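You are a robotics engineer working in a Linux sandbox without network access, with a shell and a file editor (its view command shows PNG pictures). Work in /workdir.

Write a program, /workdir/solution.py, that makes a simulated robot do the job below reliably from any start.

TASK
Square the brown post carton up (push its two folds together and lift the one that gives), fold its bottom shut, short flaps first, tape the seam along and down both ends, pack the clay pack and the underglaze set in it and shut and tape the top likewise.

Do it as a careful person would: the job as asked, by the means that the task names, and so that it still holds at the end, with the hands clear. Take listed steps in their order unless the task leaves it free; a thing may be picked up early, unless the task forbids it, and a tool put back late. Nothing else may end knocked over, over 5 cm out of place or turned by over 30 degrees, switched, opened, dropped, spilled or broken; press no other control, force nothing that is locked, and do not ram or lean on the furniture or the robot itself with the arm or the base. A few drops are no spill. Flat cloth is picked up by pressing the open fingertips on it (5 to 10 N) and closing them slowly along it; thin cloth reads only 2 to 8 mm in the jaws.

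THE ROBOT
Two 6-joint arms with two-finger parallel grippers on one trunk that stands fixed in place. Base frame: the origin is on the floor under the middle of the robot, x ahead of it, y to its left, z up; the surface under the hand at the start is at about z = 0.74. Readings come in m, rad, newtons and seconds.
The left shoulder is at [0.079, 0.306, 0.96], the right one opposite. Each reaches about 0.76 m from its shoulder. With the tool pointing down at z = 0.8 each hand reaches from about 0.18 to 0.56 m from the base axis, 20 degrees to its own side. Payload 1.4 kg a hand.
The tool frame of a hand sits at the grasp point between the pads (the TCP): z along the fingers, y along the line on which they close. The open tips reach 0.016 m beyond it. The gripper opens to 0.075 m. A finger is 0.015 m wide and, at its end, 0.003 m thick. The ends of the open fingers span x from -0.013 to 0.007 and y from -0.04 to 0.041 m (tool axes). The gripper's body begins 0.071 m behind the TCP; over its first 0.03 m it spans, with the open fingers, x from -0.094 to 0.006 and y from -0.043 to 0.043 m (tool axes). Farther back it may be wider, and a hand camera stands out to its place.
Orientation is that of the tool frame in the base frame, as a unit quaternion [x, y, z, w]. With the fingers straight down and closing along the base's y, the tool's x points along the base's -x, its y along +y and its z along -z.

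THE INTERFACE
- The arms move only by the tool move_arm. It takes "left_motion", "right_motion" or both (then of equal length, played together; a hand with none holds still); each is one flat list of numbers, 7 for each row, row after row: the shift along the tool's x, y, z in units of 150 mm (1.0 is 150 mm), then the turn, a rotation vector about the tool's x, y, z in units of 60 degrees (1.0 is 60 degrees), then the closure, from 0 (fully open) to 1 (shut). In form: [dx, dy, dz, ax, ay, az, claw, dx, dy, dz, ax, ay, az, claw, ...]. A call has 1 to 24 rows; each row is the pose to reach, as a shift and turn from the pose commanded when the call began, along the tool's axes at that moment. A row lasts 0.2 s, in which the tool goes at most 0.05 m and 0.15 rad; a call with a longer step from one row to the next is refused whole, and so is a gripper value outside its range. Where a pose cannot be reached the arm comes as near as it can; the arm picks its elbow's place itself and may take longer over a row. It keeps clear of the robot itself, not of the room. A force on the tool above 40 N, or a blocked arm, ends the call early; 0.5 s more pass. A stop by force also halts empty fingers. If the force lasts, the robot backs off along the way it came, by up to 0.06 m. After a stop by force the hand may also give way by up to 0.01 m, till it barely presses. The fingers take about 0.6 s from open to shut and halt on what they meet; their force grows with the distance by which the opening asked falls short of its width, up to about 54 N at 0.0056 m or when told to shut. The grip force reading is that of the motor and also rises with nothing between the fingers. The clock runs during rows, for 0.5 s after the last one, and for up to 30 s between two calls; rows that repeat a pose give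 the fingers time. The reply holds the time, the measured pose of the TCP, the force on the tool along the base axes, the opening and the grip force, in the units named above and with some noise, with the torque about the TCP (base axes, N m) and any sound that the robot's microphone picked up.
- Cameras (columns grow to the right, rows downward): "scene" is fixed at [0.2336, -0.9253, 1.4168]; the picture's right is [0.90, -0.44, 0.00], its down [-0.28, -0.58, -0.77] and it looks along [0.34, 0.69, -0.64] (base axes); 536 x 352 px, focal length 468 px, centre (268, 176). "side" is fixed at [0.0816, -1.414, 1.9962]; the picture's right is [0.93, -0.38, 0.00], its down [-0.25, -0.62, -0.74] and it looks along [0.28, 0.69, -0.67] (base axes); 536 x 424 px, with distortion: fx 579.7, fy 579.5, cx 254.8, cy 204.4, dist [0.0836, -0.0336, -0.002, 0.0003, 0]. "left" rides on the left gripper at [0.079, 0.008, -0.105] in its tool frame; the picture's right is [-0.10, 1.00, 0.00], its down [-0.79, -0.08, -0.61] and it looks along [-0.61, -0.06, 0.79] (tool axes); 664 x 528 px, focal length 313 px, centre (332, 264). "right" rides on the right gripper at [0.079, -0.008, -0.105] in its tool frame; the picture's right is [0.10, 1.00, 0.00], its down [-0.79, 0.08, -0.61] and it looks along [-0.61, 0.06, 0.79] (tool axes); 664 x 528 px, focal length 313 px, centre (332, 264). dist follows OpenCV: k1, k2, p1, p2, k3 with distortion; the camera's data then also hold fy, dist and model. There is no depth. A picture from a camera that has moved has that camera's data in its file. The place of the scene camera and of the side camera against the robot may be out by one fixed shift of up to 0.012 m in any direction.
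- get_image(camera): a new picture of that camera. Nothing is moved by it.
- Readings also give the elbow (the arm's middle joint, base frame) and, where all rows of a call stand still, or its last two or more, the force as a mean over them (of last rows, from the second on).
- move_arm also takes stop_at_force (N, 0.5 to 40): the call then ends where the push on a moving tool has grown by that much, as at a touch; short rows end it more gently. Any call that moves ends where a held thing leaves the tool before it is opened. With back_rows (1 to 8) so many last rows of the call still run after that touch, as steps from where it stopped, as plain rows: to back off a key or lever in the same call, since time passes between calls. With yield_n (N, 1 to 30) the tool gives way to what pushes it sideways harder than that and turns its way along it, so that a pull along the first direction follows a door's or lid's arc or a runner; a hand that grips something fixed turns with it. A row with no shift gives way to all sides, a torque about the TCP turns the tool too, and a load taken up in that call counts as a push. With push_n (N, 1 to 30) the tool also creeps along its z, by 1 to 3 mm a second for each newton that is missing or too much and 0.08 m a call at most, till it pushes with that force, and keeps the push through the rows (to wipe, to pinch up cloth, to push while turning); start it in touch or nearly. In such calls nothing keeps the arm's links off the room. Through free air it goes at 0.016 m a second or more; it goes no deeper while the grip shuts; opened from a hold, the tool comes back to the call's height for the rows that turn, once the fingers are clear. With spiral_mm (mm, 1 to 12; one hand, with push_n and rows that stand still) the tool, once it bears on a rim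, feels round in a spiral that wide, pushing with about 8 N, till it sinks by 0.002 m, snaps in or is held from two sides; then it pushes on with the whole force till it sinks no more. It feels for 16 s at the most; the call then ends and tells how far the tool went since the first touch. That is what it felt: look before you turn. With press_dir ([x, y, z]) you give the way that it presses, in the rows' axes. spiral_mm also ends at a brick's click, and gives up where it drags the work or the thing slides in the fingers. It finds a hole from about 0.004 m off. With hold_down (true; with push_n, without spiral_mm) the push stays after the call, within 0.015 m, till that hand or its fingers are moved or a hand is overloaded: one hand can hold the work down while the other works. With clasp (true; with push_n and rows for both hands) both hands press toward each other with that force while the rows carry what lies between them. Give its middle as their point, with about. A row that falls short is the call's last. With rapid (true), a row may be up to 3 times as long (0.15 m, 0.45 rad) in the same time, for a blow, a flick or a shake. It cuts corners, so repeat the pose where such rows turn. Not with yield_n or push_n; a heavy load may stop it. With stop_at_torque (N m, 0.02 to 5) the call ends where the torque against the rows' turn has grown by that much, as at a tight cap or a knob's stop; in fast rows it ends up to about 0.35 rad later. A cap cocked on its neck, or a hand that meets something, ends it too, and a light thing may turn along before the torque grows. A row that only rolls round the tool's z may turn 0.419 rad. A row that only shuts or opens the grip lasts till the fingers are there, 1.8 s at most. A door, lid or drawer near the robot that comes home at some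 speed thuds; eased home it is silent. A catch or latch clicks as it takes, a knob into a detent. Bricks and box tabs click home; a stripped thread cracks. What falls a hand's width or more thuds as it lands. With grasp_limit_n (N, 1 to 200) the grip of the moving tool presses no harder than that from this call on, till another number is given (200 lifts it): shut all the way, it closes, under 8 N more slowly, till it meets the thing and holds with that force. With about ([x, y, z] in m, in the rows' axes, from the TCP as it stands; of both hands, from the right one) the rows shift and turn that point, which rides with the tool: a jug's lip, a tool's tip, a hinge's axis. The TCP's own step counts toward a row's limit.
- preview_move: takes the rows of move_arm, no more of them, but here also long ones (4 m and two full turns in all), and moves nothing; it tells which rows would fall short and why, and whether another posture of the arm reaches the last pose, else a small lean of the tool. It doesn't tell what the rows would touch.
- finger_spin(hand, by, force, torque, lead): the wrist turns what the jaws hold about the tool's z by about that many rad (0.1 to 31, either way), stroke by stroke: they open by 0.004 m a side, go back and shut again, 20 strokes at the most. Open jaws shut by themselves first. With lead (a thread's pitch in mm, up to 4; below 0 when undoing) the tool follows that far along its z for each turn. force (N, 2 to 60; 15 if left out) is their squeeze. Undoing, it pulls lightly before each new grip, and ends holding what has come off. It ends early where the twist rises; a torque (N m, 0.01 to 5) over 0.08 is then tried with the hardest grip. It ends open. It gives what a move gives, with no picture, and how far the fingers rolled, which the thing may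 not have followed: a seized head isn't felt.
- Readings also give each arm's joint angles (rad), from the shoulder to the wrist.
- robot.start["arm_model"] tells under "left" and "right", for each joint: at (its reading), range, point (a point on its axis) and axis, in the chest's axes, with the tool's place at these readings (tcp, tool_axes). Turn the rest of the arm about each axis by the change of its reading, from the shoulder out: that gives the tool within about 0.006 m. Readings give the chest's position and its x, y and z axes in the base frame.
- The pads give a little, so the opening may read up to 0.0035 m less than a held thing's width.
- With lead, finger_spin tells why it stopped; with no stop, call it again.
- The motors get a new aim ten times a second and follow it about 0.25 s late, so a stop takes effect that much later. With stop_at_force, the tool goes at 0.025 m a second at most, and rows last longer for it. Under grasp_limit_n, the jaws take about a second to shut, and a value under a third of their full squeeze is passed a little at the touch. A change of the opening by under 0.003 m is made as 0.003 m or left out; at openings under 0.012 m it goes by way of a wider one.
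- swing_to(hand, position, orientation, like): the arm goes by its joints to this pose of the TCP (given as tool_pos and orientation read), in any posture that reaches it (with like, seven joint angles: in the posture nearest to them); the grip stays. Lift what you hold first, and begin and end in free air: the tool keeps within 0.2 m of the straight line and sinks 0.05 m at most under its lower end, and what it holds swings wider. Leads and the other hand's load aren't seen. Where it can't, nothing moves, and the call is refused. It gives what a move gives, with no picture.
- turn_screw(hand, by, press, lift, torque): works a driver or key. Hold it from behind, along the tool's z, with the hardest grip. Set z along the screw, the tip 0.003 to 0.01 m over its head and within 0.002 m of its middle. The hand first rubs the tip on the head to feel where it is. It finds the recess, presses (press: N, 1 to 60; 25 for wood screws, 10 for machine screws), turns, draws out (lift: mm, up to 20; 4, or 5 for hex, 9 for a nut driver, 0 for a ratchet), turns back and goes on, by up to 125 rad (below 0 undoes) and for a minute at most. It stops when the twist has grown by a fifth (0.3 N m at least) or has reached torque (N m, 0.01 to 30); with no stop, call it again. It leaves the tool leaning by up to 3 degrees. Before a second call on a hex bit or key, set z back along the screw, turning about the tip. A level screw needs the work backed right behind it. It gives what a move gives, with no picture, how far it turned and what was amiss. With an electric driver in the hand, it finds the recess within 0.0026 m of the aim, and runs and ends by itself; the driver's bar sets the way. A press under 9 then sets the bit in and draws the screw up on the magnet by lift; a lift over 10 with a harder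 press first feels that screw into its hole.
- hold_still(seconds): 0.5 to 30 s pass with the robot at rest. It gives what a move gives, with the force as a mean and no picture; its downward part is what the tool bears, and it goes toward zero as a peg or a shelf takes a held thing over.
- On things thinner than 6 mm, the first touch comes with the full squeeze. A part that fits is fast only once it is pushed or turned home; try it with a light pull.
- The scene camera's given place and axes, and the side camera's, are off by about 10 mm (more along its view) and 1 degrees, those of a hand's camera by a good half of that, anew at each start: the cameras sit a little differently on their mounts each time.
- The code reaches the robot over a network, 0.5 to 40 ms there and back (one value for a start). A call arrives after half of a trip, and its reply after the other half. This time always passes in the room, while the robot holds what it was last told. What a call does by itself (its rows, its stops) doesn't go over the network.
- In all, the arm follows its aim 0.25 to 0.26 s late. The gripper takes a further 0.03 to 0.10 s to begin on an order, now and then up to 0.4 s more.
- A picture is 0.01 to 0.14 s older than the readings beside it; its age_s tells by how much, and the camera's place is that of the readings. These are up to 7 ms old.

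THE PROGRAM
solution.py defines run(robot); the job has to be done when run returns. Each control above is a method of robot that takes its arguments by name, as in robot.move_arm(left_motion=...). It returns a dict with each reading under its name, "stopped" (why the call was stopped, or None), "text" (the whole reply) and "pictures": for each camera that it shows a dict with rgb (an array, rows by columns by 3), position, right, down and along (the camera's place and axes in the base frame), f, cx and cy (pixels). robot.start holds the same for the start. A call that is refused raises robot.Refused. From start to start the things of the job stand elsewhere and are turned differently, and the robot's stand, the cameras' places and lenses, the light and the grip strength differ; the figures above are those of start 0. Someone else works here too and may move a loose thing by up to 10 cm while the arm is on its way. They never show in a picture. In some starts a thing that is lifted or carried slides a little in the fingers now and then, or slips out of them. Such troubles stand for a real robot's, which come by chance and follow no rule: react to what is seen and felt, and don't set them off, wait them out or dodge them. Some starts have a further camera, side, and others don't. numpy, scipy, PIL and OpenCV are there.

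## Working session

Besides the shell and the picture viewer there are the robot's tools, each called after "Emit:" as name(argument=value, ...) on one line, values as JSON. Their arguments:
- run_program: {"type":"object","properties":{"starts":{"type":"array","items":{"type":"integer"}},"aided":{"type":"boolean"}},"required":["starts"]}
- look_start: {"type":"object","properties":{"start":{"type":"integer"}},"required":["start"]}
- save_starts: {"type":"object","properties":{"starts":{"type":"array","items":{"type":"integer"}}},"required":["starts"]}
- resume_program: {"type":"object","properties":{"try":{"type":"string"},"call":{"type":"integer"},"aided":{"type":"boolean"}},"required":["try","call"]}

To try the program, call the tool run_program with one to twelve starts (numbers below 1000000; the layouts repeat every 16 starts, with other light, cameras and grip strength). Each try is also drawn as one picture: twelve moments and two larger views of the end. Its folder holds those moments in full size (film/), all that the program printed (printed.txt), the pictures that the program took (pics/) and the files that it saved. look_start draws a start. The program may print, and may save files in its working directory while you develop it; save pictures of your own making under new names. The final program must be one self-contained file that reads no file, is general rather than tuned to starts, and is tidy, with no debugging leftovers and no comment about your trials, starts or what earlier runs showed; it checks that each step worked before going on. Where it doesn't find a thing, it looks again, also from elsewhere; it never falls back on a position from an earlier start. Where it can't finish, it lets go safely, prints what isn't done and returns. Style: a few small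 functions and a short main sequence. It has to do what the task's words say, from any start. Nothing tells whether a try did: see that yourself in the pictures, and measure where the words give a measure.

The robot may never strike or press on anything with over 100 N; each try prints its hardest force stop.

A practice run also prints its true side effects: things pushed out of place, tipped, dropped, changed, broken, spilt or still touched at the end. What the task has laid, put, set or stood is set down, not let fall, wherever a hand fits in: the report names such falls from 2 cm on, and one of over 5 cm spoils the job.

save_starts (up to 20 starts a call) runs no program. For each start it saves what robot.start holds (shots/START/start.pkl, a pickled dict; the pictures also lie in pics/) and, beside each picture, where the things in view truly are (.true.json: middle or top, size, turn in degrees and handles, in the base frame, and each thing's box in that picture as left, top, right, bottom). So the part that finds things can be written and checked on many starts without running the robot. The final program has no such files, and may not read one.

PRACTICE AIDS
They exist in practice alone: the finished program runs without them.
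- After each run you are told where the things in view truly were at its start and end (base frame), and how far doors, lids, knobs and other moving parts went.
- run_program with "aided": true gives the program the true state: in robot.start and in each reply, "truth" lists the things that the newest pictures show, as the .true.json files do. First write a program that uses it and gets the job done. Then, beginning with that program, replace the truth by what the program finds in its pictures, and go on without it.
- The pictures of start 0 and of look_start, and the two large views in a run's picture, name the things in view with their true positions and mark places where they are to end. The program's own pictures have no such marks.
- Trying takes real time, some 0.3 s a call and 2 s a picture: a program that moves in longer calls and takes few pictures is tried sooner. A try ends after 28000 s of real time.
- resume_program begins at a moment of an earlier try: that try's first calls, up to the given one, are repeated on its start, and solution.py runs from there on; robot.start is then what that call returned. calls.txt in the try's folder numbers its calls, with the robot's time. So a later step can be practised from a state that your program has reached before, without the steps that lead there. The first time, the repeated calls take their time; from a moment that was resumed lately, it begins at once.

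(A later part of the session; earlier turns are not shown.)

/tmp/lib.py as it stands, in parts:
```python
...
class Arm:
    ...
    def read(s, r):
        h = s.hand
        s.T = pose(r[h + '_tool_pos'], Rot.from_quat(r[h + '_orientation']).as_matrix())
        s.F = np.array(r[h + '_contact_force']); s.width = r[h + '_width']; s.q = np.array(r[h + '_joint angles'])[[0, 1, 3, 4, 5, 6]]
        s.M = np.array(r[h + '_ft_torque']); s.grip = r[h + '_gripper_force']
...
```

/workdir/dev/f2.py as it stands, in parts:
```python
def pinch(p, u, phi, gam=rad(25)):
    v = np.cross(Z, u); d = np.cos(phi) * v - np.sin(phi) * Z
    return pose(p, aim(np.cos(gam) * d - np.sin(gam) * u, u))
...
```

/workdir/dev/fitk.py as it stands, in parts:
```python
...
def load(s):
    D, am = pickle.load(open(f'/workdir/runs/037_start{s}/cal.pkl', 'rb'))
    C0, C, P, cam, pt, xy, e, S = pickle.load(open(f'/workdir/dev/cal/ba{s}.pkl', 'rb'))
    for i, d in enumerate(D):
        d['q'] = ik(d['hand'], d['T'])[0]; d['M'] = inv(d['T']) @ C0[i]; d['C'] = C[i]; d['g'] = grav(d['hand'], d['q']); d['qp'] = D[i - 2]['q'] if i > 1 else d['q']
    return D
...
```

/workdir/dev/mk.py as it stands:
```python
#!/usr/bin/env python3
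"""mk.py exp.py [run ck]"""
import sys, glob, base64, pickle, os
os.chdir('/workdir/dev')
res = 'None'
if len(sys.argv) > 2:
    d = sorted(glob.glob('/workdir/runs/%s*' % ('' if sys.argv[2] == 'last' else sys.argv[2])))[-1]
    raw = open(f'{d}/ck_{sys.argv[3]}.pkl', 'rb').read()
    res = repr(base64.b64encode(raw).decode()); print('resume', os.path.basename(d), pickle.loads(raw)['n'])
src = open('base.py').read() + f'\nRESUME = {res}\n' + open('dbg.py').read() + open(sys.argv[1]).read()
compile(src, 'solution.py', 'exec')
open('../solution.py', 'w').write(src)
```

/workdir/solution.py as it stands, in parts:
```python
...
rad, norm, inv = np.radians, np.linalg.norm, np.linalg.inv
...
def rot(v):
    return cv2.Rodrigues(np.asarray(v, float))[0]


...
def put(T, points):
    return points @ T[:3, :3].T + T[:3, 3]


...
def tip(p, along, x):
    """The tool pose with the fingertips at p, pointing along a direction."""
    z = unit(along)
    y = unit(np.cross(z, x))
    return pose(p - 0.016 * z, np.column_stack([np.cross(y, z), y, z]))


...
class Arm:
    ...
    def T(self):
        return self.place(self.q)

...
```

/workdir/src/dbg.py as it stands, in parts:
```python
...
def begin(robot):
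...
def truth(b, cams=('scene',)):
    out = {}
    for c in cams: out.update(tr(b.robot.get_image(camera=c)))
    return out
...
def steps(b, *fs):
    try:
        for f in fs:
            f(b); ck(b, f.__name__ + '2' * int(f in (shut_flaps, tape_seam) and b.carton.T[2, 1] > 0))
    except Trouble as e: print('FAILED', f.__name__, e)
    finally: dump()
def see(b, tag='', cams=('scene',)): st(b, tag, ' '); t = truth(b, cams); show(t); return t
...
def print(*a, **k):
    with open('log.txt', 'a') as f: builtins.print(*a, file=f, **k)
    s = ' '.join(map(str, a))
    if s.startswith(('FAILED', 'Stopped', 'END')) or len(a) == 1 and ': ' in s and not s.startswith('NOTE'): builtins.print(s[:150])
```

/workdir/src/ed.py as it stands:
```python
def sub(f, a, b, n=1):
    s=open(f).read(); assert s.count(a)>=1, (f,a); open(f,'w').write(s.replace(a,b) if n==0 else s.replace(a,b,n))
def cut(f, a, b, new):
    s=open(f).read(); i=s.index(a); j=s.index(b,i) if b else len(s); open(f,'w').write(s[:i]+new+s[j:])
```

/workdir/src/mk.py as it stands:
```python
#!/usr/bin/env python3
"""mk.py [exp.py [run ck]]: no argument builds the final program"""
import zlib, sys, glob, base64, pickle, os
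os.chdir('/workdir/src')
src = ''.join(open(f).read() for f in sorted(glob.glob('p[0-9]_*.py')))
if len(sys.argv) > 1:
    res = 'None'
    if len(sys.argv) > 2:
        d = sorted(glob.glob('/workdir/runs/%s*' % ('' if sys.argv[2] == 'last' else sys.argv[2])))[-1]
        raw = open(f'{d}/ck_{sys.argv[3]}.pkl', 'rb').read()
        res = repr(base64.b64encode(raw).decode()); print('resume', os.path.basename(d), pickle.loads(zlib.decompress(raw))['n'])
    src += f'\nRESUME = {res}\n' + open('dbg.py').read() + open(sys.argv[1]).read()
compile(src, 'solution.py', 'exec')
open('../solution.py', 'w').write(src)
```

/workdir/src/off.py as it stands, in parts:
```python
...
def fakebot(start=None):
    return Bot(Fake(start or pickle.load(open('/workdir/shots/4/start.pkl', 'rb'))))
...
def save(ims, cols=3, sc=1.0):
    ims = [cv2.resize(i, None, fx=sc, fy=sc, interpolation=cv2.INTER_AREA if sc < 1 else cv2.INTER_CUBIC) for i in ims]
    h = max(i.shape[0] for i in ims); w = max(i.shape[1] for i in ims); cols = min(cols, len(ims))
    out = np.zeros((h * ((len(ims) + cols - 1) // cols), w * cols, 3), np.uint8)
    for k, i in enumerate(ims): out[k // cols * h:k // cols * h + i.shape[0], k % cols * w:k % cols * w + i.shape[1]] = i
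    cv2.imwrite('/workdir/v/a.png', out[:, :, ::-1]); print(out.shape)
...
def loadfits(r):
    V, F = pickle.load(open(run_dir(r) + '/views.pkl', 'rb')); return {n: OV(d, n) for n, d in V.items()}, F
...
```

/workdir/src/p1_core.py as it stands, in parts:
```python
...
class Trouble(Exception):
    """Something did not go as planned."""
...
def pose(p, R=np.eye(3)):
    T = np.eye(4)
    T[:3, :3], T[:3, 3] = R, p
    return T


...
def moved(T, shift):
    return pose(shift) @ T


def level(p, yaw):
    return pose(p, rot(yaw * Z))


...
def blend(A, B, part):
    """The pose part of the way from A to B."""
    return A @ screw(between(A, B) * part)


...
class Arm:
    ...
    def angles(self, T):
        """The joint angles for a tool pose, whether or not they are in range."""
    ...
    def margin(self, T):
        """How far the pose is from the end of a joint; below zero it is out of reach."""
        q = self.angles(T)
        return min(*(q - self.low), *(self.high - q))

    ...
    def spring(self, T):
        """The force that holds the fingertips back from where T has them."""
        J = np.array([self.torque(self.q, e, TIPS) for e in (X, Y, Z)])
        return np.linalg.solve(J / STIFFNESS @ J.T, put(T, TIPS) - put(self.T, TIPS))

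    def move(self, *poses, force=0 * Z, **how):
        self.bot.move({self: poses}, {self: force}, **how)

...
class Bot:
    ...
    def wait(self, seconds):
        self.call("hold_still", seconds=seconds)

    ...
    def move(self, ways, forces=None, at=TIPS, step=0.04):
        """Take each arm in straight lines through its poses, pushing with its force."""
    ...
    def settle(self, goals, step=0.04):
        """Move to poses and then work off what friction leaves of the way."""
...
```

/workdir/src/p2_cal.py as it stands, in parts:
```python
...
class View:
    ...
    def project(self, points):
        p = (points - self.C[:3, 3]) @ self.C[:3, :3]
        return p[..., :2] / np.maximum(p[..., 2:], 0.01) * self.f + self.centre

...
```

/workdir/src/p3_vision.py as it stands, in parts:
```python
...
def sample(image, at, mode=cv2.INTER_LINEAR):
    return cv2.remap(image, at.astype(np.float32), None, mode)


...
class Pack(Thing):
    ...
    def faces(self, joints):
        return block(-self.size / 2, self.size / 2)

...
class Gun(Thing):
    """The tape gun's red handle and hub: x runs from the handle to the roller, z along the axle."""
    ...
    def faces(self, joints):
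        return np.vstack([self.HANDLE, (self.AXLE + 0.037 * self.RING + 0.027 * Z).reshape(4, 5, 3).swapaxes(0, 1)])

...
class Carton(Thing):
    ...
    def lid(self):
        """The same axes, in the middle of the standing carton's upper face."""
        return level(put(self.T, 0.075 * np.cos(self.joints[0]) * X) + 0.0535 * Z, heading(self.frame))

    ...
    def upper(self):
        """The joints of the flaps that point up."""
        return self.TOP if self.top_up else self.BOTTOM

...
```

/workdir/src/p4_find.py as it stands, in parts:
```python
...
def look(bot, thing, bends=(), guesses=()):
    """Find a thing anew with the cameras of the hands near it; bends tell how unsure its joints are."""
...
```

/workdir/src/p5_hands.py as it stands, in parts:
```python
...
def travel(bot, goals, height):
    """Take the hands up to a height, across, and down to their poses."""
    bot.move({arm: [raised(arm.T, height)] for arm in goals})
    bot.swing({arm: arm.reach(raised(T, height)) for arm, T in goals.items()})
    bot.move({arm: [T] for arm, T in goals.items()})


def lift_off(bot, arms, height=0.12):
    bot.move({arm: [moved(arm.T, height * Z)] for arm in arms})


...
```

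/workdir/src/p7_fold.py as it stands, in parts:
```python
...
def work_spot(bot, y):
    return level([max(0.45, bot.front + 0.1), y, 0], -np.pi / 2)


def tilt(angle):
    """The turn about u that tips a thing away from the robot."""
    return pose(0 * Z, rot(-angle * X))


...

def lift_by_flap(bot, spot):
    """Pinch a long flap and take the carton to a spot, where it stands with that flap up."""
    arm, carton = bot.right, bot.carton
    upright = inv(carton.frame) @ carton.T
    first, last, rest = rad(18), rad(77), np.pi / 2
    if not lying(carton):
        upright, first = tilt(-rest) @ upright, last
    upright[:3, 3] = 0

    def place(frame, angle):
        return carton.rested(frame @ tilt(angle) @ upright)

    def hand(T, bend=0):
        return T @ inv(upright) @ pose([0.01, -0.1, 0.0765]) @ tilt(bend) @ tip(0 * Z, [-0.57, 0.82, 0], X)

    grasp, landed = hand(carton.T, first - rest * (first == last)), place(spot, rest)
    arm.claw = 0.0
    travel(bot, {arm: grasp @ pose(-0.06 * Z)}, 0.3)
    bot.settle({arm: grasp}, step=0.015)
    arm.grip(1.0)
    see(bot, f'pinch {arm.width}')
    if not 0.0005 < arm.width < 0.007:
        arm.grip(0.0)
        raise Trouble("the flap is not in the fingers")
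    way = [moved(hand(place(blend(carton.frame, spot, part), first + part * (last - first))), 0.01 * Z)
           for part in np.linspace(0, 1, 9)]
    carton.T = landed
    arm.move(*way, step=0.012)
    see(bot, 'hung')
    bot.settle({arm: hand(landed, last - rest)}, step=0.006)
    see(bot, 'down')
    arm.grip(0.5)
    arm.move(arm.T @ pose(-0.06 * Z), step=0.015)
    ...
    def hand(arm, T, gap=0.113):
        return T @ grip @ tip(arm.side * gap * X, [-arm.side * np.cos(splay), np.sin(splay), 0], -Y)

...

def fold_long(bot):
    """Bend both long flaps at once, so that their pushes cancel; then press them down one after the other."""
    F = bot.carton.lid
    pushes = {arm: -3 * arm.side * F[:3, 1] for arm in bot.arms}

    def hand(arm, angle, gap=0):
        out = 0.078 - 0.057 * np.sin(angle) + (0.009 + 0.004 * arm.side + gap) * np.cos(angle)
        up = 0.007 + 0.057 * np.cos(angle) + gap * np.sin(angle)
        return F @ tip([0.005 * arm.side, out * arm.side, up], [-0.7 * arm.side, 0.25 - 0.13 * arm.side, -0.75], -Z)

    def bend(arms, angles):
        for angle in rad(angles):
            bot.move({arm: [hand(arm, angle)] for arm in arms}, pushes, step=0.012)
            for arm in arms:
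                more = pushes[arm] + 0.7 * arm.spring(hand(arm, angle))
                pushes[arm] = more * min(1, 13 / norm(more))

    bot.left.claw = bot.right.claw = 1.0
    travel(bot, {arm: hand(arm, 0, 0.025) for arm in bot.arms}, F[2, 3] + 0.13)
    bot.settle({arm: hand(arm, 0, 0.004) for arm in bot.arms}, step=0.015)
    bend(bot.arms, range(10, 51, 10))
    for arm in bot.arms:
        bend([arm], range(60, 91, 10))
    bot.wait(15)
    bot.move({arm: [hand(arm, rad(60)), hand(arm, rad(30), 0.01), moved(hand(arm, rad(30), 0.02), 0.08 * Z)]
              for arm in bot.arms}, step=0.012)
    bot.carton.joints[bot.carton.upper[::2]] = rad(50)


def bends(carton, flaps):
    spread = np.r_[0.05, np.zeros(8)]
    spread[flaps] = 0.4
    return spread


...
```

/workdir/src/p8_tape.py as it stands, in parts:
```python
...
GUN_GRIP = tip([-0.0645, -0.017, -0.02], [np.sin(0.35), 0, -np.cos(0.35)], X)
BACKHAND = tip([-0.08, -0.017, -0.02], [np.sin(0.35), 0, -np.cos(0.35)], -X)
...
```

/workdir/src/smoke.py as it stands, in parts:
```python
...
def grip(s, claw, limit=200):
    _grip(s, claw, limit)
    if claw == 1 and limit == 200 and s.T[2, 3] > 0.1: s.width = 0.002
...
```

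View /workdir/v/a.png

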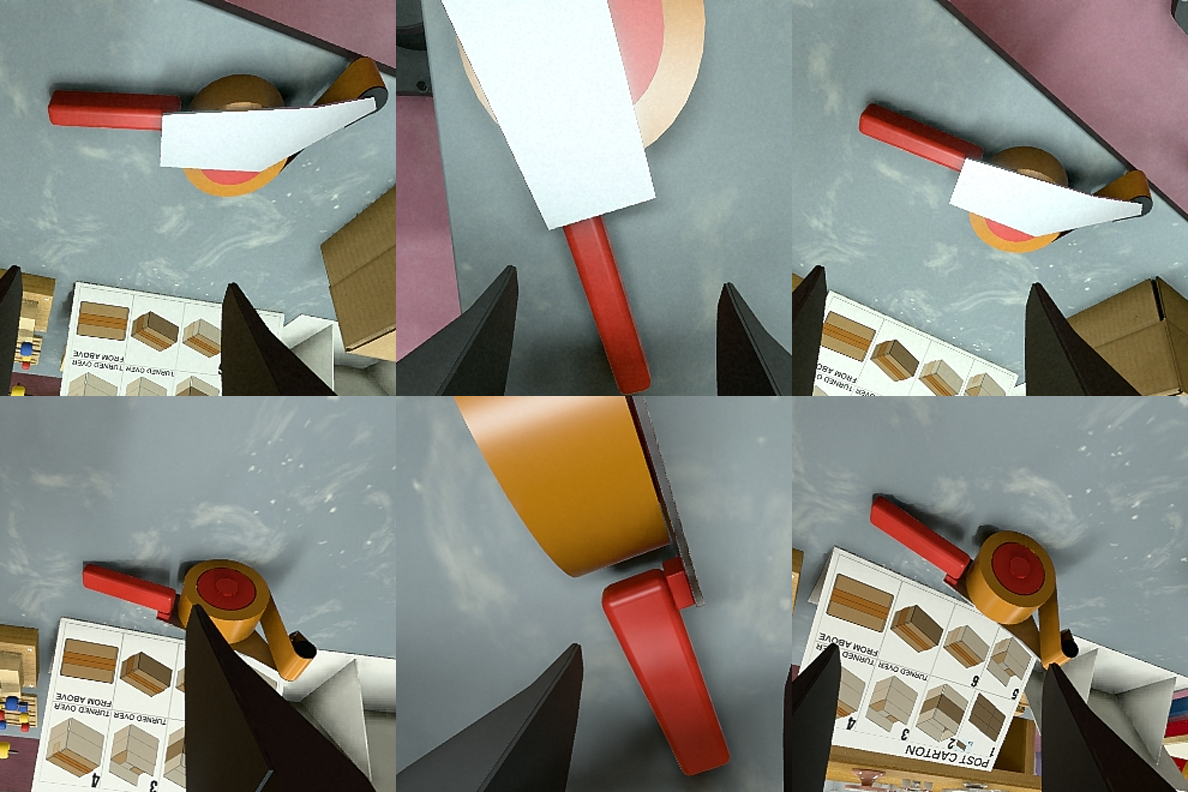

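```bash
cd /workdir/src; cat > o_9.py <<'E'
from off import *
b=fakebot(); R=b.right; L=b.left
for x,h in ((0.45,0.183),(0.47,0.107)):
  F=level([x,-0.02,h],-np.pi/2)
  for beta in (50,60,70):
    for s in (1,-1):
        be=rad(beta)
        P=lambda a: F@pose(0.0765*Y)@tilt(-a)@tip([0.08,0,0.042],[-np.sin(be),0,-np.cos(be)],s*Z)
        print(x,h,beta,s,[int(np.degrees(R.margin(P(rad(a))))) for a in (0,20,40,60,80)], np.degrees(R.angles(P(0))).round(), np.degrees(R.angles(P(rad(78)))).round())
E
python3 o_9.py; grep -h "fit.*tape g\|fit.*clay\|fit.*under" ../runs/059*/log.txt | awk '{print $3, $(NF>0?4:4), $5, $6, $7}' | sort | awk '{printf "%s; ", $0} END {print ""}' | cut -c1-2500
```

```text
0.45 0.183 50 1 [17, 17, 18, 20, 15] [ 4. 46. 62. 67. 40. 96.] [  5.  31. 135. -65.  45.  92.]
0.45 0.183 50 -1 [10, 39, 38, 33, 9] [ 11.  46.  47.  74.  41. -74.] [ 18.  21. 148. -71.  57. -86.]
0.45 0.183 60 1 [19, 19, 19, 21, 18] [ 2. 47. 67. 61. 30. 95.] [  3.  36. 128. -62.  33.  91.]
0.45 0.183 60 -1 [17, 28, 31, 32, 9] [  8.  44.  57.  66.  31. -75.] [ 12.  24. 145. -71.  42. -86.]
0.45 0.183 70 1 [14, 14, 15, 15, 16] [ 2. 49. 72. 55. 20. 95.] [  2.  41. 119. -59.  22.  91.]
0.45 0.183 70 -1 [14, 16, 19, 20, 11] [  5.  42.  65.  59.  21. -75.] [  8.  28. 140. -69.  28. -87.]
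0.47 0.107 50 1 [18, 18, 18, 20, 4] [ 4. 55. 63. 57. 40. 96.] [  5.  50. 128. -77.  45.  91.]
0.47 0.107 50 -1 [22, 39, 37, 32, -6] [ 10.  52.  55.  62.  41. -74.] [ 17.  44. 142. -87.  56. -86.]
0.47 0.107 60 1 [19, 19, 20, 21, 9] [ 2. 58. 65. 53. 30. 95.] [  3.  54. 120. -72.  33.  91.]
0.47 0.107 60 -1 [25, 28, 31, 31, -4] [  8.  51.  61.  55.  31. -75.] [ 11.  46. 138. -85.  41. -86.]
0.47 0.107 70 1 [14, 14, 15, 15, 14] [ 2. 61. 67. 48. 20. 95.] [  2.  58. 110. -67.  22.  91.]
0.47 0.107 70 -1 [14, 16, 18, 20, 0] [  5.  51.  66.  48.  21. -75.] [  7.  49. 132. -82.  27. -87.]
clay p 1 f0.88 s0.66; clay p 1 f0.88 s0.69; clay p 1 f0.89 s0.66; clay p 1 f0.89 s0.71; clay p 1 f0.90 s0.71; clay p 1 f0.93 s0.85; clay p 1 f0.94 s0.49; clay p 1 f0.94 s0.84; clay p 1 f0.94 s0.85; clay p 1 f0.95 s0.48; clay p 1 f0.95 s0.75; clay p 1 f0.95 s0.80; clay p 1 f0.96 s0.64; clay p 1 f0.96 s0.75; clay p 1 f0.97 s0.54; clay p 1 f0.98 s0.59; clay p 1 f0.99 s0.87; clay p 1 f1.00 s0.45; clay p 1 f1.00 s0.48; clay p 1 f1.00 s0.50; clay p 1 f1.00 s0.56; tape g 0 f0.25 s0.07; tape g 0 f0.25 s0.09; tape g 0 f0.25 s0.25; tape g 0 f0.26 s0.29; tape g 0 f0.34 s0.20; tape g 0 f0.59 s0.27; tape g 0 f0.62 s0.19; tape g 0 f0.63 s0.24; tape g 1 f0.42 s0.35; tape g 1 f0.43 s0.37; tape g 1 f0.44 s0.36; tape g 1 f0.44 s0.37; tape g 1 f0.66 s0.45; tape g 1 f0.68 s0.44; tape g 1 f0.68 s0.44; tape g 1 f0.84 s0.69; tape g 1 f0.88 s0.60; tape g 1 f0.88 s0.71; tape g 1 f0.88 s0.73; tape g 1 f0.88 s0.74; tape g 1 f0.89 s0.71; tape g 1 f0.89 s0.75; tape g 1 f0.90 s0.72; tape g 1 f0.92 s0.72; tape g 1 f0.96 s0.71; tape g 1 f0.96 s0.77; tape g 1 f0.97 s0.76; tape g 1 f0.97 s0.77; tape g 1 f0.97 s0.78; tape g 1 f0.98 s0.75; underg 1 f0.89 s0.74 [407; underg 1 f0.90 s0.68 [503; underg 1 f0.90 s0.75 [408; underg 1 f0.93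 s0.84 [573; underg 1 f0.95 s0.54 [409; underg 1 f0.95 s0.84 [503; underg 1 f0.95 s0.85 [573; underg 1 f0.96 s0.62 [499; underg 1 f0.96 s0.79 [523; underg 1 f0.97 s0.57 [430; underg 1 f0.97 s0.76 [691; underg 1 f0.97 s0.79 [690; underg 1 f0.97 s0.80 [691; underg 1 f0.98 s0.70 [577; underg 1 f0.98 s0.71 [692; underg 1 f0.98 s0.72 [547; underg 1 f0.98 s0.73 [692; underg 1 f0.98 s0.78 [551; underg 1 f0.99 s0.77 [579; underg 1 f0.99 s0.80 [561; underg 1 f1.00 s0.73 [581; 
```

```bash
cd /workdir/src; cat > e.py <<'E'
from ed import *
cut('p7_fold.py','def fold_long','def bends','''def pinch(arm, grasp):
    """Take a flap between the fingers."""
    arm.claw = 0.0
    travel(arm.bot, {arm: grasp @ pose(-0.06 * Z)}, 0.3)
    arm.bot.settle({arm: grasp}, step=0.015)
    arm.grip(1.0)
    see(arm.bot, f'pinch {arm.width}')
    if not 0.0005 < arm.width < 0.007:
        arm.grip(0.0)
        raise Trouble("the flap is not in the fingers")


def fold_long(bot):
    """Bend the far long flap in by a pinch; while that hand holds the carton, push the near one in."""
    left, right, carton = bot.left, bot.right, bot.carton
    F, push = moved(work_spot(bot, -0.02), carton.lid[2, 3] * Z), 3 * X
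    start = carton.joints[carton.upper[2 * (carton.T[0, 2] > 0)]]

    def holder(part):
        hinge = blend(carton.lid, F, min(1, 2 * part)) @ pose([0, 0.0755, 0.002]) @ tilt(-start - part * (rad(78) - start))
        return hinge @ tip([0.082, 0, 0.04], [-0.9, 0, -0.42], Z)

    def pusher(angle, gap=0):
        out = 0.078 - 0.057 * np.sin(angle) + (0.005 + gap) * np.cos(angle)
        return F @ tip([0, -out, 0.007 + 0.057 * np.cos(angle) + gap * np.sin(angle)], [0.7, 0.38, -0.75], -Z)

    pinch(right, holder(0))
    right.move(holder(0.25), holder(0.5), force=-2 * Z, step=0.01)
    see(bot, 'half')
    right.move(holder(0.75), holder(1), force=-9 * Z, step=0.01)
    see(bot, 'far')
    left.claw = 1.0
    travel(bot, {left: pusher(0, 0.025)}, F[2, 3] + 0.13)
    for angle in rad(np.arange(0, 91, 10)):
        left.move(pusher(angle), force=push, step=0.012)
        push = push + 0.7 * left.spring(pusher(angle))
        push *= min(1, 13 / norm(push))
        if round(np.degrees(angle)) % 30 == 0: see(bot, f'near {push.round()}')
    bot.wait(15)
    left.move(pusher(rad(60)), pusher(rad(30), 0.01), moved(pusher(rad(30), 0.02), 0.08 * Z), step=0.012)
    right.move(holder(0.6), step=0.01)
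    see(bot, 'back')
    right.grip(0.6)
    right.move(right.T @ pose(-0.06 * Z), step=0.015)
    lift_off(bot, [right])
    carton.T = F @ inv(carton.lid) @ carton.T
    carton.joints[carton.upper[::2]] = rad(48)


''')
# move pinch before lift_by_flap and use it there
s=open('p7_fold.py').read()
i=s.index('def pinch'); j=s.index('def fold_long'); p=s[i:j]; s=s[:i]+s[j:]
s=s.replace('def lift_by_flap',p+'def lift_by_flap')
i=s.index('    grasp, landed = hand'); j=s.index('    way = [moved(hand(place')
s=s[:i]+'''    landed = place(spot, rest)
    pinch(arm, hand(carton.T, first - rest * (first == last)))
'''+s[j:]
open('p7_fold.py','w').write(s)
E
python3 e.py
cat > x1.py <<'E'
def run(robot):
    b = begin(robot)
    def one(b):
        fold_long(b); look(b, b.carton, bends(b.carton, b.carton.upper[::2]))
    steps(b, one); print('END', b.robot.n)
E
python3 mk.py x1.py 059_start5 short && LAY=0 python3 smoke.py 2>&1 | tail -3
```

```text
resume 059_start5 184
END 215
smoke ok 60
```

Emit:
resume_program(try="059_start5", call=184, aided=true)

```text
start 5: the program ran to its end; ended at 369 s after 42 calls; force stops 0; side effects: none; picture: runs/060_start5/film.png
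truly, at the start (base frame, m): brown post carton middle [0.422, -0.138, 0.742], turned -101.0 degrees; clay pack middle [0.401, 0.082, 0.757], turned 168.0 degrees; brown post carton inside top [0.378, -0.129, 0.818], turned -101.0 degrees; underglaze set middle [0.43, 0.246, 0.758], turned 173.0 degrees; brown post carton front bottom flap middle [0.334, -0.121, 0.742], turned to 0.0 degrees (shut 90.0, open 0.0); brown post carton left bottom flap middle [0.345, -0.087, 0.748], turned to 0.0 degrees (shut 90.0, open 0.0); brown post carton back bottom flap middle [0.305, -0.268, 0.751], turned to 0.0 degrees (shut 90.0, open 0.0); brown post carton right bottom flap middle [0.303, -0.303, 0.744], turned to -0.0 degrees (shut 90.0, open 0.0); brown post carton left wall middle [0.428, -0.103, 0.748], turned to 2.0 degrees (shut 90.0, open 0.0); brown post carton back wall middle [0.393, -0.285, 0.751], turned to 178.0 degrees (shut 90.0, open 0.0); brown post carton right wall middle [0.386, -0.32, 0.744], turned to 2.0 degrees (shut 90.0, open 0.0); brown post carton left top flap middle [0.512, -0.12, 0.748], turned to 0.0 degrees (shut 90.0, open 0.0); brown post carton front top flap middle [0.509, -0.155, 0.742], turned to 0.0 degrees (shut 90.0, open 0.0); brown post carton back top flap middle [0.48, -0.302, 0.751], turned to 0.0 degrees (shut 90.0, open 0.0); brown post carton right top flap middle [0.469, -0.336, 0.744], turned to -0.0 degrees (shut 90.0, open 0.0)
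truly, at the end (base frame, m): brown post carton middle [0.372, -0.015, 0.866], turned -90.0 degrees; clay pack middle [0.359, 0.301, 0.757], turned 180.0 degrees; brown post carton inside top [0.449, -0.015, 0.911], turned -90.0 degrees; underglaze set middle [0.499, 0.301, 0.758], turned -180.0 degrees; brown post carton left bottom flap middle [0.45, 0.058, 0.915], turned to 88.0 degrees (shut 90.0, open 0.0); brown post carton right bottom flap middle [0.449, -0.089, 0.915], turned to 87.3 degrees (shut 90.0, open 0.0); brown post carton right wall middle [0.448, -0.127, 0.866], turned to 89.7 degrees (shut 90.0, open 0.0); brown post carton left wall middle [0.45, 0.096, 0.866], turned to 89.7 degrees (shut 90.0, open 0.0); brown post carton front bottom flap middle [0.396, -0.015, 0.947], turned to 37.7 degrees (shut 90.0, open 0.0); brown post carton right top flap middle [0.448, -0.127, 0.782], turned to -0.0 degrees (shut 90.0, open 0.0); brown post carton left top flap middle [0.45, 0.096, 0.782], turned to -0.0 degrees (shut 90.0, open 0.0); brown post carton back bottom flap middle [0.498, -0.016, 0.943], turned to 46.7 degrees (shut 90.0, open 0.0); brown post carton front top flap middle [0.373, -0.015, 0.778], turned to 1.2 degrees (shut 90.0, open 0.0); brown post carton back wall middle [0.526, -0.016, 0.866], turned to 90.3 degrees (shut 90.0, open 0.0); red tape gun middle [0.46, -0.492, 0.769], turned 7.0 degrees
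truly, parts that move: brown post carton front bottom flap turns from 90 (shut) to 0 (open) degrees: 0 at the start, -0.1 to 66.3 on the way, 37.7 at the end; brown post carton left bottom flap turns from 90 (shut) to 0 (open) degrees: 0 at the start, 0 to 145.2 on the way, 88 at the end; brown post carton back bottom flap turns from 90 (shut) to 0 (open) degrees: 0 at the start, -11.1 to 81 on the way, 46.7 at the end; brown post carton right bottom flap turns from 90 (shut) to 0 (open) degrees: -0 at the start, -0 to 144.2 on the way, 87.3 at the end; brown post carton left wall turns from 90 (shut) to 0 (open) degrees: 2 at the start, 2 to 133.2 on the way, 89.7 at the end; brown post carton back wall turns from 90 (shut) to 0 (open) degrees: 178 at the start, 46.8 to 178 on the way, 90.3 at the end; brown post carton right wall turns from 90 (shut) to 0 (open) degrees: 2 at the start, 2 to 133.2 on the way, 89.7 at the end; brown post carton left top flap turns from 90 (shut) to 0 (open) degrees: 0 at the start, 0 to 0 on the way, -0 at the end
END 226
```

```bash
cd /workdir; cat runs/060*/log.txt | cut -c1-190; python3 dev/mon.py 060 scene 4 1.1 120,40,400,260
```

```text
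pinch 0.0024 L [280 220 312] F[0 0 0] R [ 523 -117  223] F[-3  1  0]  lb=88 rb=87 lw=89 | [0.362, -0.023, 0.866] y-91 t90 
half L [280 220 311] F[ 1 -1  1] R [ 499 -105  213] F[ 1 -2  3]  bb=37 lb=88 rb=87 lw=91 | [0.365, -0.022, 0.866] y-90 t90 
far L [280 220 311] F[0 0 1] R [ 484 -105  182] F[ 0 -2  9]  bb=79 lb=89 rb=89 bt=4 lw=90 | [0.368, -0.021, 0.866] y-90 t90 
near [ 2. -0. -1.] L [378 -20 254] F[-4  0  0] R [ 485 -104  182] F[ 1 -1  9]  bb=79 lb=89 rb=89 bt=5 lw=91 | [0.369, -0.021, 0.867] y-90 t90 
near [ 3. -0. -1.] L [391 -21 237] F[-6  2  0] R [ 489 -103  181] F[1 1 9]  bb=80 fb=9 lb=89 rb=89 bt=6 lw=91 | [0.376, -0.017, 0.868] y-92 t91 
near [ 5. -1. -4.] L [418 -24 222] F[-6  2  6] R [ 497 -104  180] F[3 2 7]  bb=80 fb=26 lb=90 rb=89 bt=12 lw=92 | [0.388, -0.017, 0.867] y-94 t91 
near [ 3.  0. -6.] L [439 -25 200] F[-3 -1  6] R [ 497 -104  180] F[2 1 8]  bb=80 fb=63 lb=90 rb=89 bt=12 lw=92 | [0.388, -0.017, 0.866] y-94 t91 
back L [379 -21 325] F[-2  2 -2] R [ 499 -103  208] F[-1  1  0]  bb=48 fb=38 lb=88 rb=87 lw=90 | [0.372, -0.015, 0.866] y-90 t90 
fit 226 carton 1 f0.97 s0.67 [455 -21 127] y-90 err [ 7 -6  1] y -90.0 [89 42 90 51 91  0  0  0  0]
    true bb=47 fb=38 lb=88 rb=87 lw=90 | [0.372, -0.015, 0.866] y-90 t90 
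CK one 226 t 369
END 226
/workdir/runs/060_start5 8 (484, 1232, 3)
```

View /workdir/v/a.png

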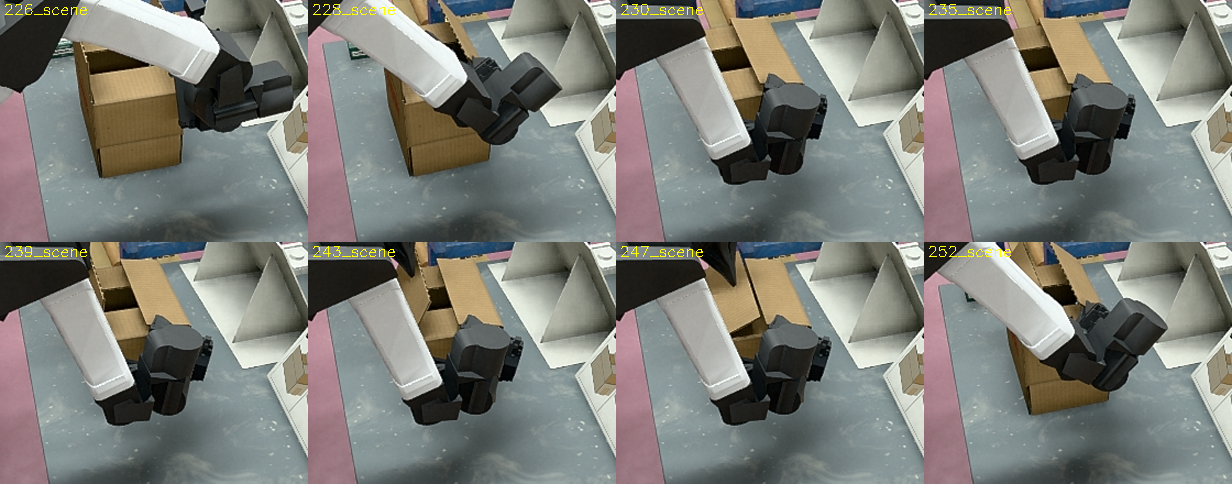

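```bash
cd /workdir/src; cat > e.py <<'E'
from ed import *
cut('p7_fold.py','''    for angle in rad(np.arange(0, 91, 10)):
        left.move(pusher''','    bot.wait(15)','''    for angle in rad(np.minimum(np.arange(0, 111, 10), 88)):
        bot.move({left: [pusher(angle)], right: [holder(1)]}, {left: push, right: brace - push * [1, 1, 0]}, step=0.012)
        push, brace = push + 0.7 * left.spring(pusher(angle)), brace + 0.3 * right.spring(holder(1)) * [1, 1, 0]
        push *= min(1, 13 / norm(push))
        if round(np.degrees(angle)) % 30 in (0, 28): see(bot, f'near {push.round()} {brace.round()}')
''')
sub('p7_fold.py',"F, push = moved(work_spot(bot, -0.02), carton.lid[2, 3] * Z), 3 * X","F, push, brace = moved(work_spot(bot, -0.02), carton.lid[2, 3] * Z), 3 * X, -8 * Z")
sub('p7_fold.py',"holder(1), force=-9 * Z","holder(1), force=brace")
E
python3 e.py; python3 mk.py x1.py 059_start5 short && LAY=0 python3 smoke.py 2>&1 | tail -1
```

```text
resume 059_start5 184
smoke ok 68
```

Emit:
resume_program(try="059_start5", call=184, aided=true)

```text
start 5: the program ran to its end; ended at 371 s after 46 calls; force stops 0; side effects: none; picture: runs/061_start5/film.png
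truly, at the start (base frame, m): brown post carton middle [0.422, -0.138, 0.742], turned -101.0 degrees; clay pack middle [0.401, 0.082, 0.757], turned 168.0 degrees; brown post carton inside top [0.378, -0.129, 0.818], turned -101.0 degrees; underglaze set middle [0.43, 0.246, 0.758], turned 173.0 degrees; brown post carton front bottom flap middle [0.334, -0.121, 0.742], turned to 0.0 degrees (shut 90.0, open 0.0); brown post carton left bottom flap middle [0.345, -0.087, 0.748], turned to 0.0 degrees (shut 90.0, open 0.0); brown post carton back bottom flap middle [0.305, -0.268, 0.751], turned to 0.0 degrees (shut 90.0, open 0.0); brown post carton right bottom flap middle [0.303, -0.303, 0.744], turned to -0.0 degrees (shut 90.0, open 0.0); brown post carton left wall middle [0.428, -0.103, 0.748], turned to 2.0 degrees (shut 90.0, open 0.0); brown post carton back wall middle [0.393, -0.285, 0.751], turned to 178.0 degrees (shut 90.0, open 0.0); brown post carton right wall middle [0.386, -0.32, 0.744], turned to 2.0 degrees (shut 90.0, open 0.0); brown post carton left top flap middle [0.512, -0.12, 0.748], turned to 0.0 degrees (shut 90.0, open 0.0); brown post carton front top flap middle [0.509, -0.155, 0.742], turned to 0.0 degrees (shut 90.0, open 0.0); brown post carton back top flap middle [0.48, -0.302, 0.751], turned to 0.0 degrees (shut 90.0, open 0.0); brown post carton right top flap middle [0.469, -0.336, 0.744], turned to -0.0 degrees (shut 90.0, open 0.0)
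truly, at the end (base frame, m): brown post carton middle [0.367, -0.018, 0.866], turned -90.0 degrees; clay pack middle [0.359, 0.301, 0.757], turned 180.0 degrees; brown post carton inside top [0.443, -0.018, 0.911], turned -90.0 degrees; underglaze set middle [0.499, 0.301, 0.758], turned -180.0 degrees; brown post carton right bottom flap middle [0.443, -0.091, 0.915], turned to 87.3 degrees (shut 90.0, open 0.0); brown post carton left bottom flap middle [0.444, 0.056, 0.915], turned to 88.0 degrees (shut 90.0, open 0.0); brown post carton right wall middle [0.443, -0.129, 0.866], turned to 90.6 degrees (shut 90.0, open 0.0); brown post carton left wall middle [0.444, 0.095, 0.866], turned to 90.6 degrees (shut 90.0, open 0.0); brown post carton front bottom flap middle [0.393, -0.018, 0.944], turned to 44.3 degrees (shut 90.0, open 0.0); brown post carton right top flap middle [0.443, -0.129, 0.782], turned to -0.0 degrees (shut 90.0, open 0.0); brown post carton back bottom flap middle [0.493, -0.017, 0.944], turned to 45.3 degrees (shut 90.0, open 0.0); brown post carton left top flap middle [0.444, 0.095, 0.782], turned to -0.0 degrees (shut 90.0, open 0.0); brown post carton front top flap middle [0.367, -0.018, 0.778], turned to 1.0 degrees (shut 90.0, open 0.0); brown post carton back wall middle [0.52, -0.017, 0.866], turned to 89.4 degrees (shut 90.0, open 0.0); red tape gun middle [0.46, -0.492, 0.769], turned 7.0 degrees
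truly, parts that move: brown post carton front bottom flap turns from 90 (shut) to 0 (open) degrees: 0 at the start, 0 to 76.5 on the way, 44.3 at the end; brown post carton left bottom flap turns from 90 (shut) to 0 (open) degrees: 0 at the start, 0 to 89.4 on the way, 88 at the end; brown post carton back bottom flap turns from 90 (shut) to 0 (open) degrees: 0 at the start, 0 to 78.4 on the way, 45.3 at the end; brown post carton right bottom flap turns from 90 (shut) to 0 (open) degrees: -0 at the start, -0 to 89.3 on the way, 87.3 at the end; brown post carton left wall turns from 90 (shut) to 0 (open) degrees: 2 at the start, 2 to 92.4 on the way, 90.6 at the end; brown post carton back wall turns from 90 (shut) to 0 (open) degrees: 178 at the start, 87.6 to 178 on the way, 89.4 at the end; brown post carton right wall turns from 90 (shut) to 0 (open) degrees: 2 at the start, 2 to 92.4 on the way, 90.6 at the end; brown post carton left top flap turns from 90 (shut) to 0 (open) degrees: 0 at the start, 0 to 0 on the way, -0 at the end
END 230
```

```bash
cd /workdir; cat runs/061*/log.txt | cut -c1-190; cd src; python3 mk.py x1.py 059_start1 short
```

```text
pinch 0.0024 L [280 220 312] F[ 1 -1  1] R [ 520 -116  221] F[ 1 -1  0]  lb=88 rb=87 lw=89 | [0.36, -0.023, 0.866] y-91 t90 
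half L [280 220 311] F[1 0 1] R [ 498 -105  212] F[ 2 -1  3]  bb=36 lb=88 rb=87 lw=91 | [0.362, -0.021, 0.866] y-90 t90 
far L [280 220 311] F[0 0 1] R [ 485 -105  183] F[ 0 -2  8]  bb=78 lb=89 rb=89 bt=5 lw=91 | [0.366, -0.021, 0.866] y-90 t90 
near [ 2. -0. -1.] [ 0.  0. -8.] L [377 -21 253] F[-3  2  0] R [ 482 -103  183] F[ 1 -1  5]  bb=78 fb=4 lb=89 rb=89 bt=4 lw=90 | [0.365, -0.02, 0.866] y-90 t90 
near [ 3. -0. -2.] [ 1.  1. -8.] L [392 -23 238] F[-5  2  2] R [ 487 -102  183] F[ 3 -2  5]  bb=78 fb=13 lb=89 rb=88 bt=6 lw=92 | [0.372, -0.021, 0.867] y-91 t90 
near [ 4.  0. -3.] [ 0.  1. -8.] L [422 -23 221] F[-6  1  5] R [ 486 -102  183] F[ 3 -1  6]  bb=78 fb=44 lb=89 rb=89 bt=7 lw=92 | [0.372, -0.021, 0.866] y-91 t90 
near [ 2.  1. -4.] [-0.  0. -8.] L [436 -24 198] F[-3 -1  5] R [ 487 -102  183] F[2 1 4]  bb=78 fb=72 lb=89 rb=89 bt=6 lw=92 | [0.372, -0.021, 0.866] y-91 t90 
near [ 1.  2. -4.] [-0.  0. -8.] L [436 -22 194] F[ 0 -2  7] R [ 487 -103  183] F[0 1 6]  bb=78 fb=74 lb=89 rb=89 bt=6 lw=92 | [0.372, -0.02, 0.866] y-91 t90 
near [ 0.  2. -4.] [-0.  1. -8.] L [436 -22 193] F[ 2 -3  5] R [ 487 -103  183] F[0 0 6]  bb=78 fb=76 lb=89 rb=89 bt=6 lw=92 | [0.371, -0.019, 0.866] y-91 t90 
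back L [377 -20 326] F[ 0  1 -1] R [ 495 -103  208] F[-1  0  0]  bb=47 fb=44 lb=88 rb=87 lw=91 | [0.367, -0.018, 0.867] y-90 t90 
fit 230 carton 1 f0.97 s0.73 [449 -24 127] y-90 err [ 6 -5  1] y -90.0 [90 48 90 49 91  0  0  0  0]
    true bb=45 fb=44 lb=88 rb=87 lw=91 | [0.367, -0.018, 0.866] y-90 t90 
CK one 230 t 371
END 230
resume 059_start1 538
```

```bash
cd /workdir/src; cat > o_9.py <<'E'
from off import *
b=fakebot(); R=b.right; L=b.left
Ls=pickle.load(open('lay.pk','rb'))
for k,l in (Ls.items() if isinstance(Ls,dict) else enumerate(Ls)):
    g=l.get('red tape gun')
    if g is None: print(k,None); continue
    T=level([*g[:2],0.029],rad(g[2]))
    print(k,np.round(g,3),np.round(l['brown post carton'],2) if l['brown post carton'] is not None else None,'grip',np.degrees(R.margin(T@GUN_GRIP)).round(),np.degrees(R.angles(T@GUN_GRIP)).round(),'back',np.degrees(R.margin(T@BACKHAND)).round())
E
python3 o_9.py; cat o_lay.py | head -20; python3 ../dev/mon.py 059_start6 'pics/000_side' 1 1.6
```

```text
0 [ 0.53  -0.615  9.   ] [  0.48  -0.21 -57.  ] grip -9.0 [-49.  56.  78.  35.  73. 123.] back 32.0
1 [ 0.557 -0.564 15.   ] [  0.48  -0.07 -81.  ] grip -9.0 [-44.  56.  79.  35.  73. 123.] back 33.0
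2 [ 0.461 -0.655 31.   ] [  0.49  -0.22 -79.  ] grip 6.0 [-60.  78.  34.  69.  70.  89.] back 3.0
3 [ 0.554 -0.581 10.   ] [  0.52  -0.16 -90.  ] grip -13.0 [-45.  55.  81.  32.  74. 127.] back 34.0
4 [ 0.511 -0.511 27.   ] [  0.5   -0.07 -91.  ] grip 4.0 [-44.  50.  91.  33.  71. 110.] back 45.0
5 None
6 [ 0.508 -0.452 18.   ] [  0.5   -0.09 -76.  ] grip -13.0 [-37.  38. 114.  16.  74. 127.] back 59.0
7 [ 0.508 -0.523 10.   ] [  0.43  -0.1  -58.  ] grip -14.0 [-43.  42. 106.  19.  74. 128.] back 56.0
8 None
9 None
10 [ 0.498 -0.466 10.   ] [  0.43  -0.07 -70.  ] grip -20.0 [-38.  35. 120.  11.  75. 134.] back 63.0
11 [ 0.511 -0.646 28.   ] [  0.52  -0.25 -94.  ] grip -7.0 [-55.  85.  20.  72.  70.  98.] back -14.0
12 [ 0.496 -0.396  7.   ] [   0.53   -0.06 -105.  ] grip -34.0 [-26.  29. 133.   1.  79. 148.] back 54.0
13 None
14 None
15 [ 0.553 -0.535  3.   ] [  0.51  -0.1  -93.  ] grip -26.0 [-39.  46. 100.  19.  77. 140.] back 52.0
from off import *
import json
L=[]
ims=[]
for s in range(16):
    T={}
    for f in glob.glob(f'/workdir/shots/{s}/**/*.true.json',recursive=True):
        d=json.load(open(f)); d=d if isinstance(d,list) else d.get('things',d)
        for t in d: T[t['name']]=t
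    g=lambda k:(T[k]['centre'][:2]+[T[k]['yaw']]) if k in T else None
    L.append({k:g(k) for k in ('brown post carton','clay pack','underglaze set','red tape gun','mould leaflet','carton leaflet')}); print(s,*L[-1].values())
    im=np.full((210,420,3),255,np.uint8); P=lambda p:np.c_[(0.65-p[:,1])*280,(0.9-p[:,0])*280].astype(np.int32)
    for k,box,col in (('brown post carton',(-.113,.263,-.127,.127),(200,150,80)),('clay pack',(-.05,.05,-.026,.026),(0,120,0)),('underglaze set',(-.06,.06,-.023,.023),(130,0,200)),('red tape gun',(-.153,.153,-.06,.06),(255,0,0)),('mould leaflet',(-.21,.21,-.096,.096),(200,200,200)),('carton leaflet',(-.21,.21,-.096,.096),(200,200,200))):
        if L[-1][k]:
            x,y,a=L[-1][k]; cv2.fillPoly(im,[P(put(level([x,y,0],rad(a)),np.array([[box[i],box[j],0] for i,j in ((0,2),(1,2),(1,3),(0,3))])))],col)
    for y in np.arange(-.8,.61,.2):
        for x in (.2,.4,.6,.8): cv2.circle(im,tuple(map(int,P(np.array([[x,y]]))[0])),1+2*int(abs(y)<.01),(0,0,0),-1)
    cv2.putText(im,str(s),(5,20),0,.6,(0,0,0)); im[-1]=im[:,-1]=0; ims.append(im)
pickle.dump(L,open('lay.pk','wb')); save(ims,4,0.85)
/workdir/runs/059_start6 1 (678, 858, 3)
```

View /workdir/start0/pics/000_side.png

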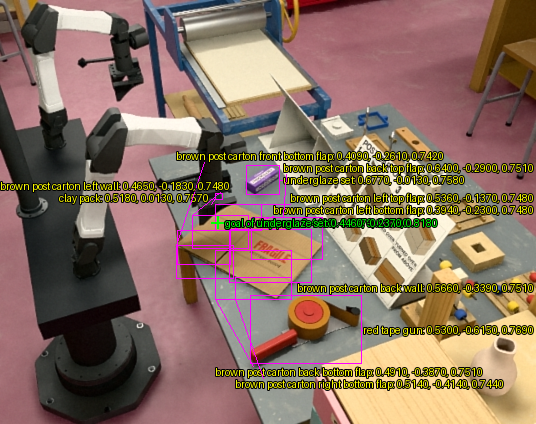

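```bash
cd /workdir/src; cat > o_9.py <<'E'
from off import *
rows=[]
for r in (0,1,2,3,5,6):
    V,F=loadfits(f'059_start{r}')
    for n,v in V.items():
        g=v.truth.get('red tape gun')
        if not g or g.get('tilt',0)>10 or v.grey is None: continue
        t=Gun(); t.T=level(np.array(g['centre'])-0.74*Z,rad(g['yaw']))
        hsv=cv2.cvtColor((cv2.blur(v.rgb,(3,3))/v.grey).astype(np.float32),cv2.COLOR_RGB2HSV)
        def reg(F):
            m=np.zeros(v.free.shape,np.uint8)
            for f in v.project(put(t.T,F)): cv2.fillConvexPoly(m,f.astype(np.int32),1)
            m=cv2.erode(m,np.ones((9,9)))&v.free; p=hsv[m>0]; p[:,0]=(p[:,0]+180)%360-180; return p
        h,u=reg(t.faces(0)[:6]),reg(t.faces(0)[6:])
        fl=reg(np.array([put(inv(t.T),np.array([[.0,-.7,-.74],[0,0,-.74],[.3,0,-.74],[.3,-.7,-.74]]))])); fl=fl[(abs(fl[:,0]+10)<20)&(fl[:,1]>.2)]
        q=lambda p: np.percentile(p[:,:2],[15,50,85],axis=0).T.round(2).ravel().tolist() if len(p)>100 else None
        rows.append((r,n,v.hand[0],q(h),q(u),q(fl)))
f=lambda x:' '.join(f'{a:4.0f}' for a in x[:3])+' |'+' '.join(f'{a:.2f}' for a in x[3:]) if x else ' '*30
last=None
for r in rows:
    if r[3] and (r[1]>36 or r[1]%9==0): print(*r[:3],*[f(x)+'   ' for x in r[3:]])
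E
python3 o_9.py | awk 'NR%2==0' | head -40
```

```text
1 306 r    4    4    5 |0.74 0.83 0.90       3    4    4 |0.72 0.74 0.77                                     
1 405 r    4    4    5 |0.74 0.83 0.91       3    4    4 |0.72 0.74 0.77                                     
1 593 r    4    4    5 |0.72 0.83 0.90       3    4    5 |0.72 0.74 0.78                                     
1 630 r    3    5   13 |0.27 0.74 0.89       3    3    3 |0.45 0.50 0.53       3    4    5 |0.52 0.76 0.88   
2 27 r    4    6    8 |0.30 0.64 0.88       4    4   28 |0.67 0.69 0.73      -6   -5   -3 |0.27 0.30 0.31   
3 114 l    8    9   10 |0.90 0.97 0.98                                       -11  -10   -9 |0.39 0.41 0.42   
5 109 l    5    5    6 |0.91 0.92 0.94                                       -11  -10   -9 |0.30 0.32 0.34   
5 171 l    5    6    6 |0.91 0.92 0.92                                                                       
5 208 l    6   30   31 |0.47 0.48 0.91                                                                       
5 258 l   30   31   31 |0.47 0.47 0.47                                       -13  -12  -11 |0.31 0.32 0.33   
6 128 l    6    7    7 |0.87 0.91 0.92                                                                       
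6 184 l    7    7    7 |0.91 0.91 0.92                                                                       
6 214 l    6    7    7 |0.83 0.92 0.92                                                                       
6 256 r    4    4    7 |0.64 0.71 0.87       4    5    5 |0.75 0.75 0.77                                     
6 272 r    3    5    8 |0.53 0.75 0.93       3    3    4 |0.43 0.48 0.53       5    7    8 |0.70 0.86 0.92   
6 321 l    7    7    7 |0.92 0.93 0.93                                                                       
6 354 l    7    7    7 |0.91 0.92 0.93                                                                       
6 385 r    3    5    7 |0.52 0.78 0.89       3    3    3 |0.42 0.47 0.52       5    6    7 |0.68 0.79 0.88   
```

```bash
cd /workdir/src; cat > o_9.py <<'E'
from off import *
V6, F6 = loadfits('059_start6')
T=level([0.391,-0.402,0.027],rad(107))@pose(0*Z,rot(np.pi*X))
ims=[]
for n in (406,423,429):
    v=V6[n]
    g=np.stack(np.meshgrid(np.arange(-0.17,0.17,0.0006),np.arange(0.08,-0.08,-0.0006),[-0.029]),-1)[:,:,0]
    im=sample(v.rgb,v.project(put(T,g)))
    for x in np.arange(-.15,.16,.05): im[:,int((x+.17)/.0006)]=(0,0,255) if abs(x)>.01 else (0,255,0)
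    for y in (-.05,0,.05): im[int((.08-y)/.0006)]=(0,0,255) if y else (0,255,0)
    ims.append(im)
save(ims,2,1)
E
python3 o_9.py
```

```text
(534, 1134, 3)
```

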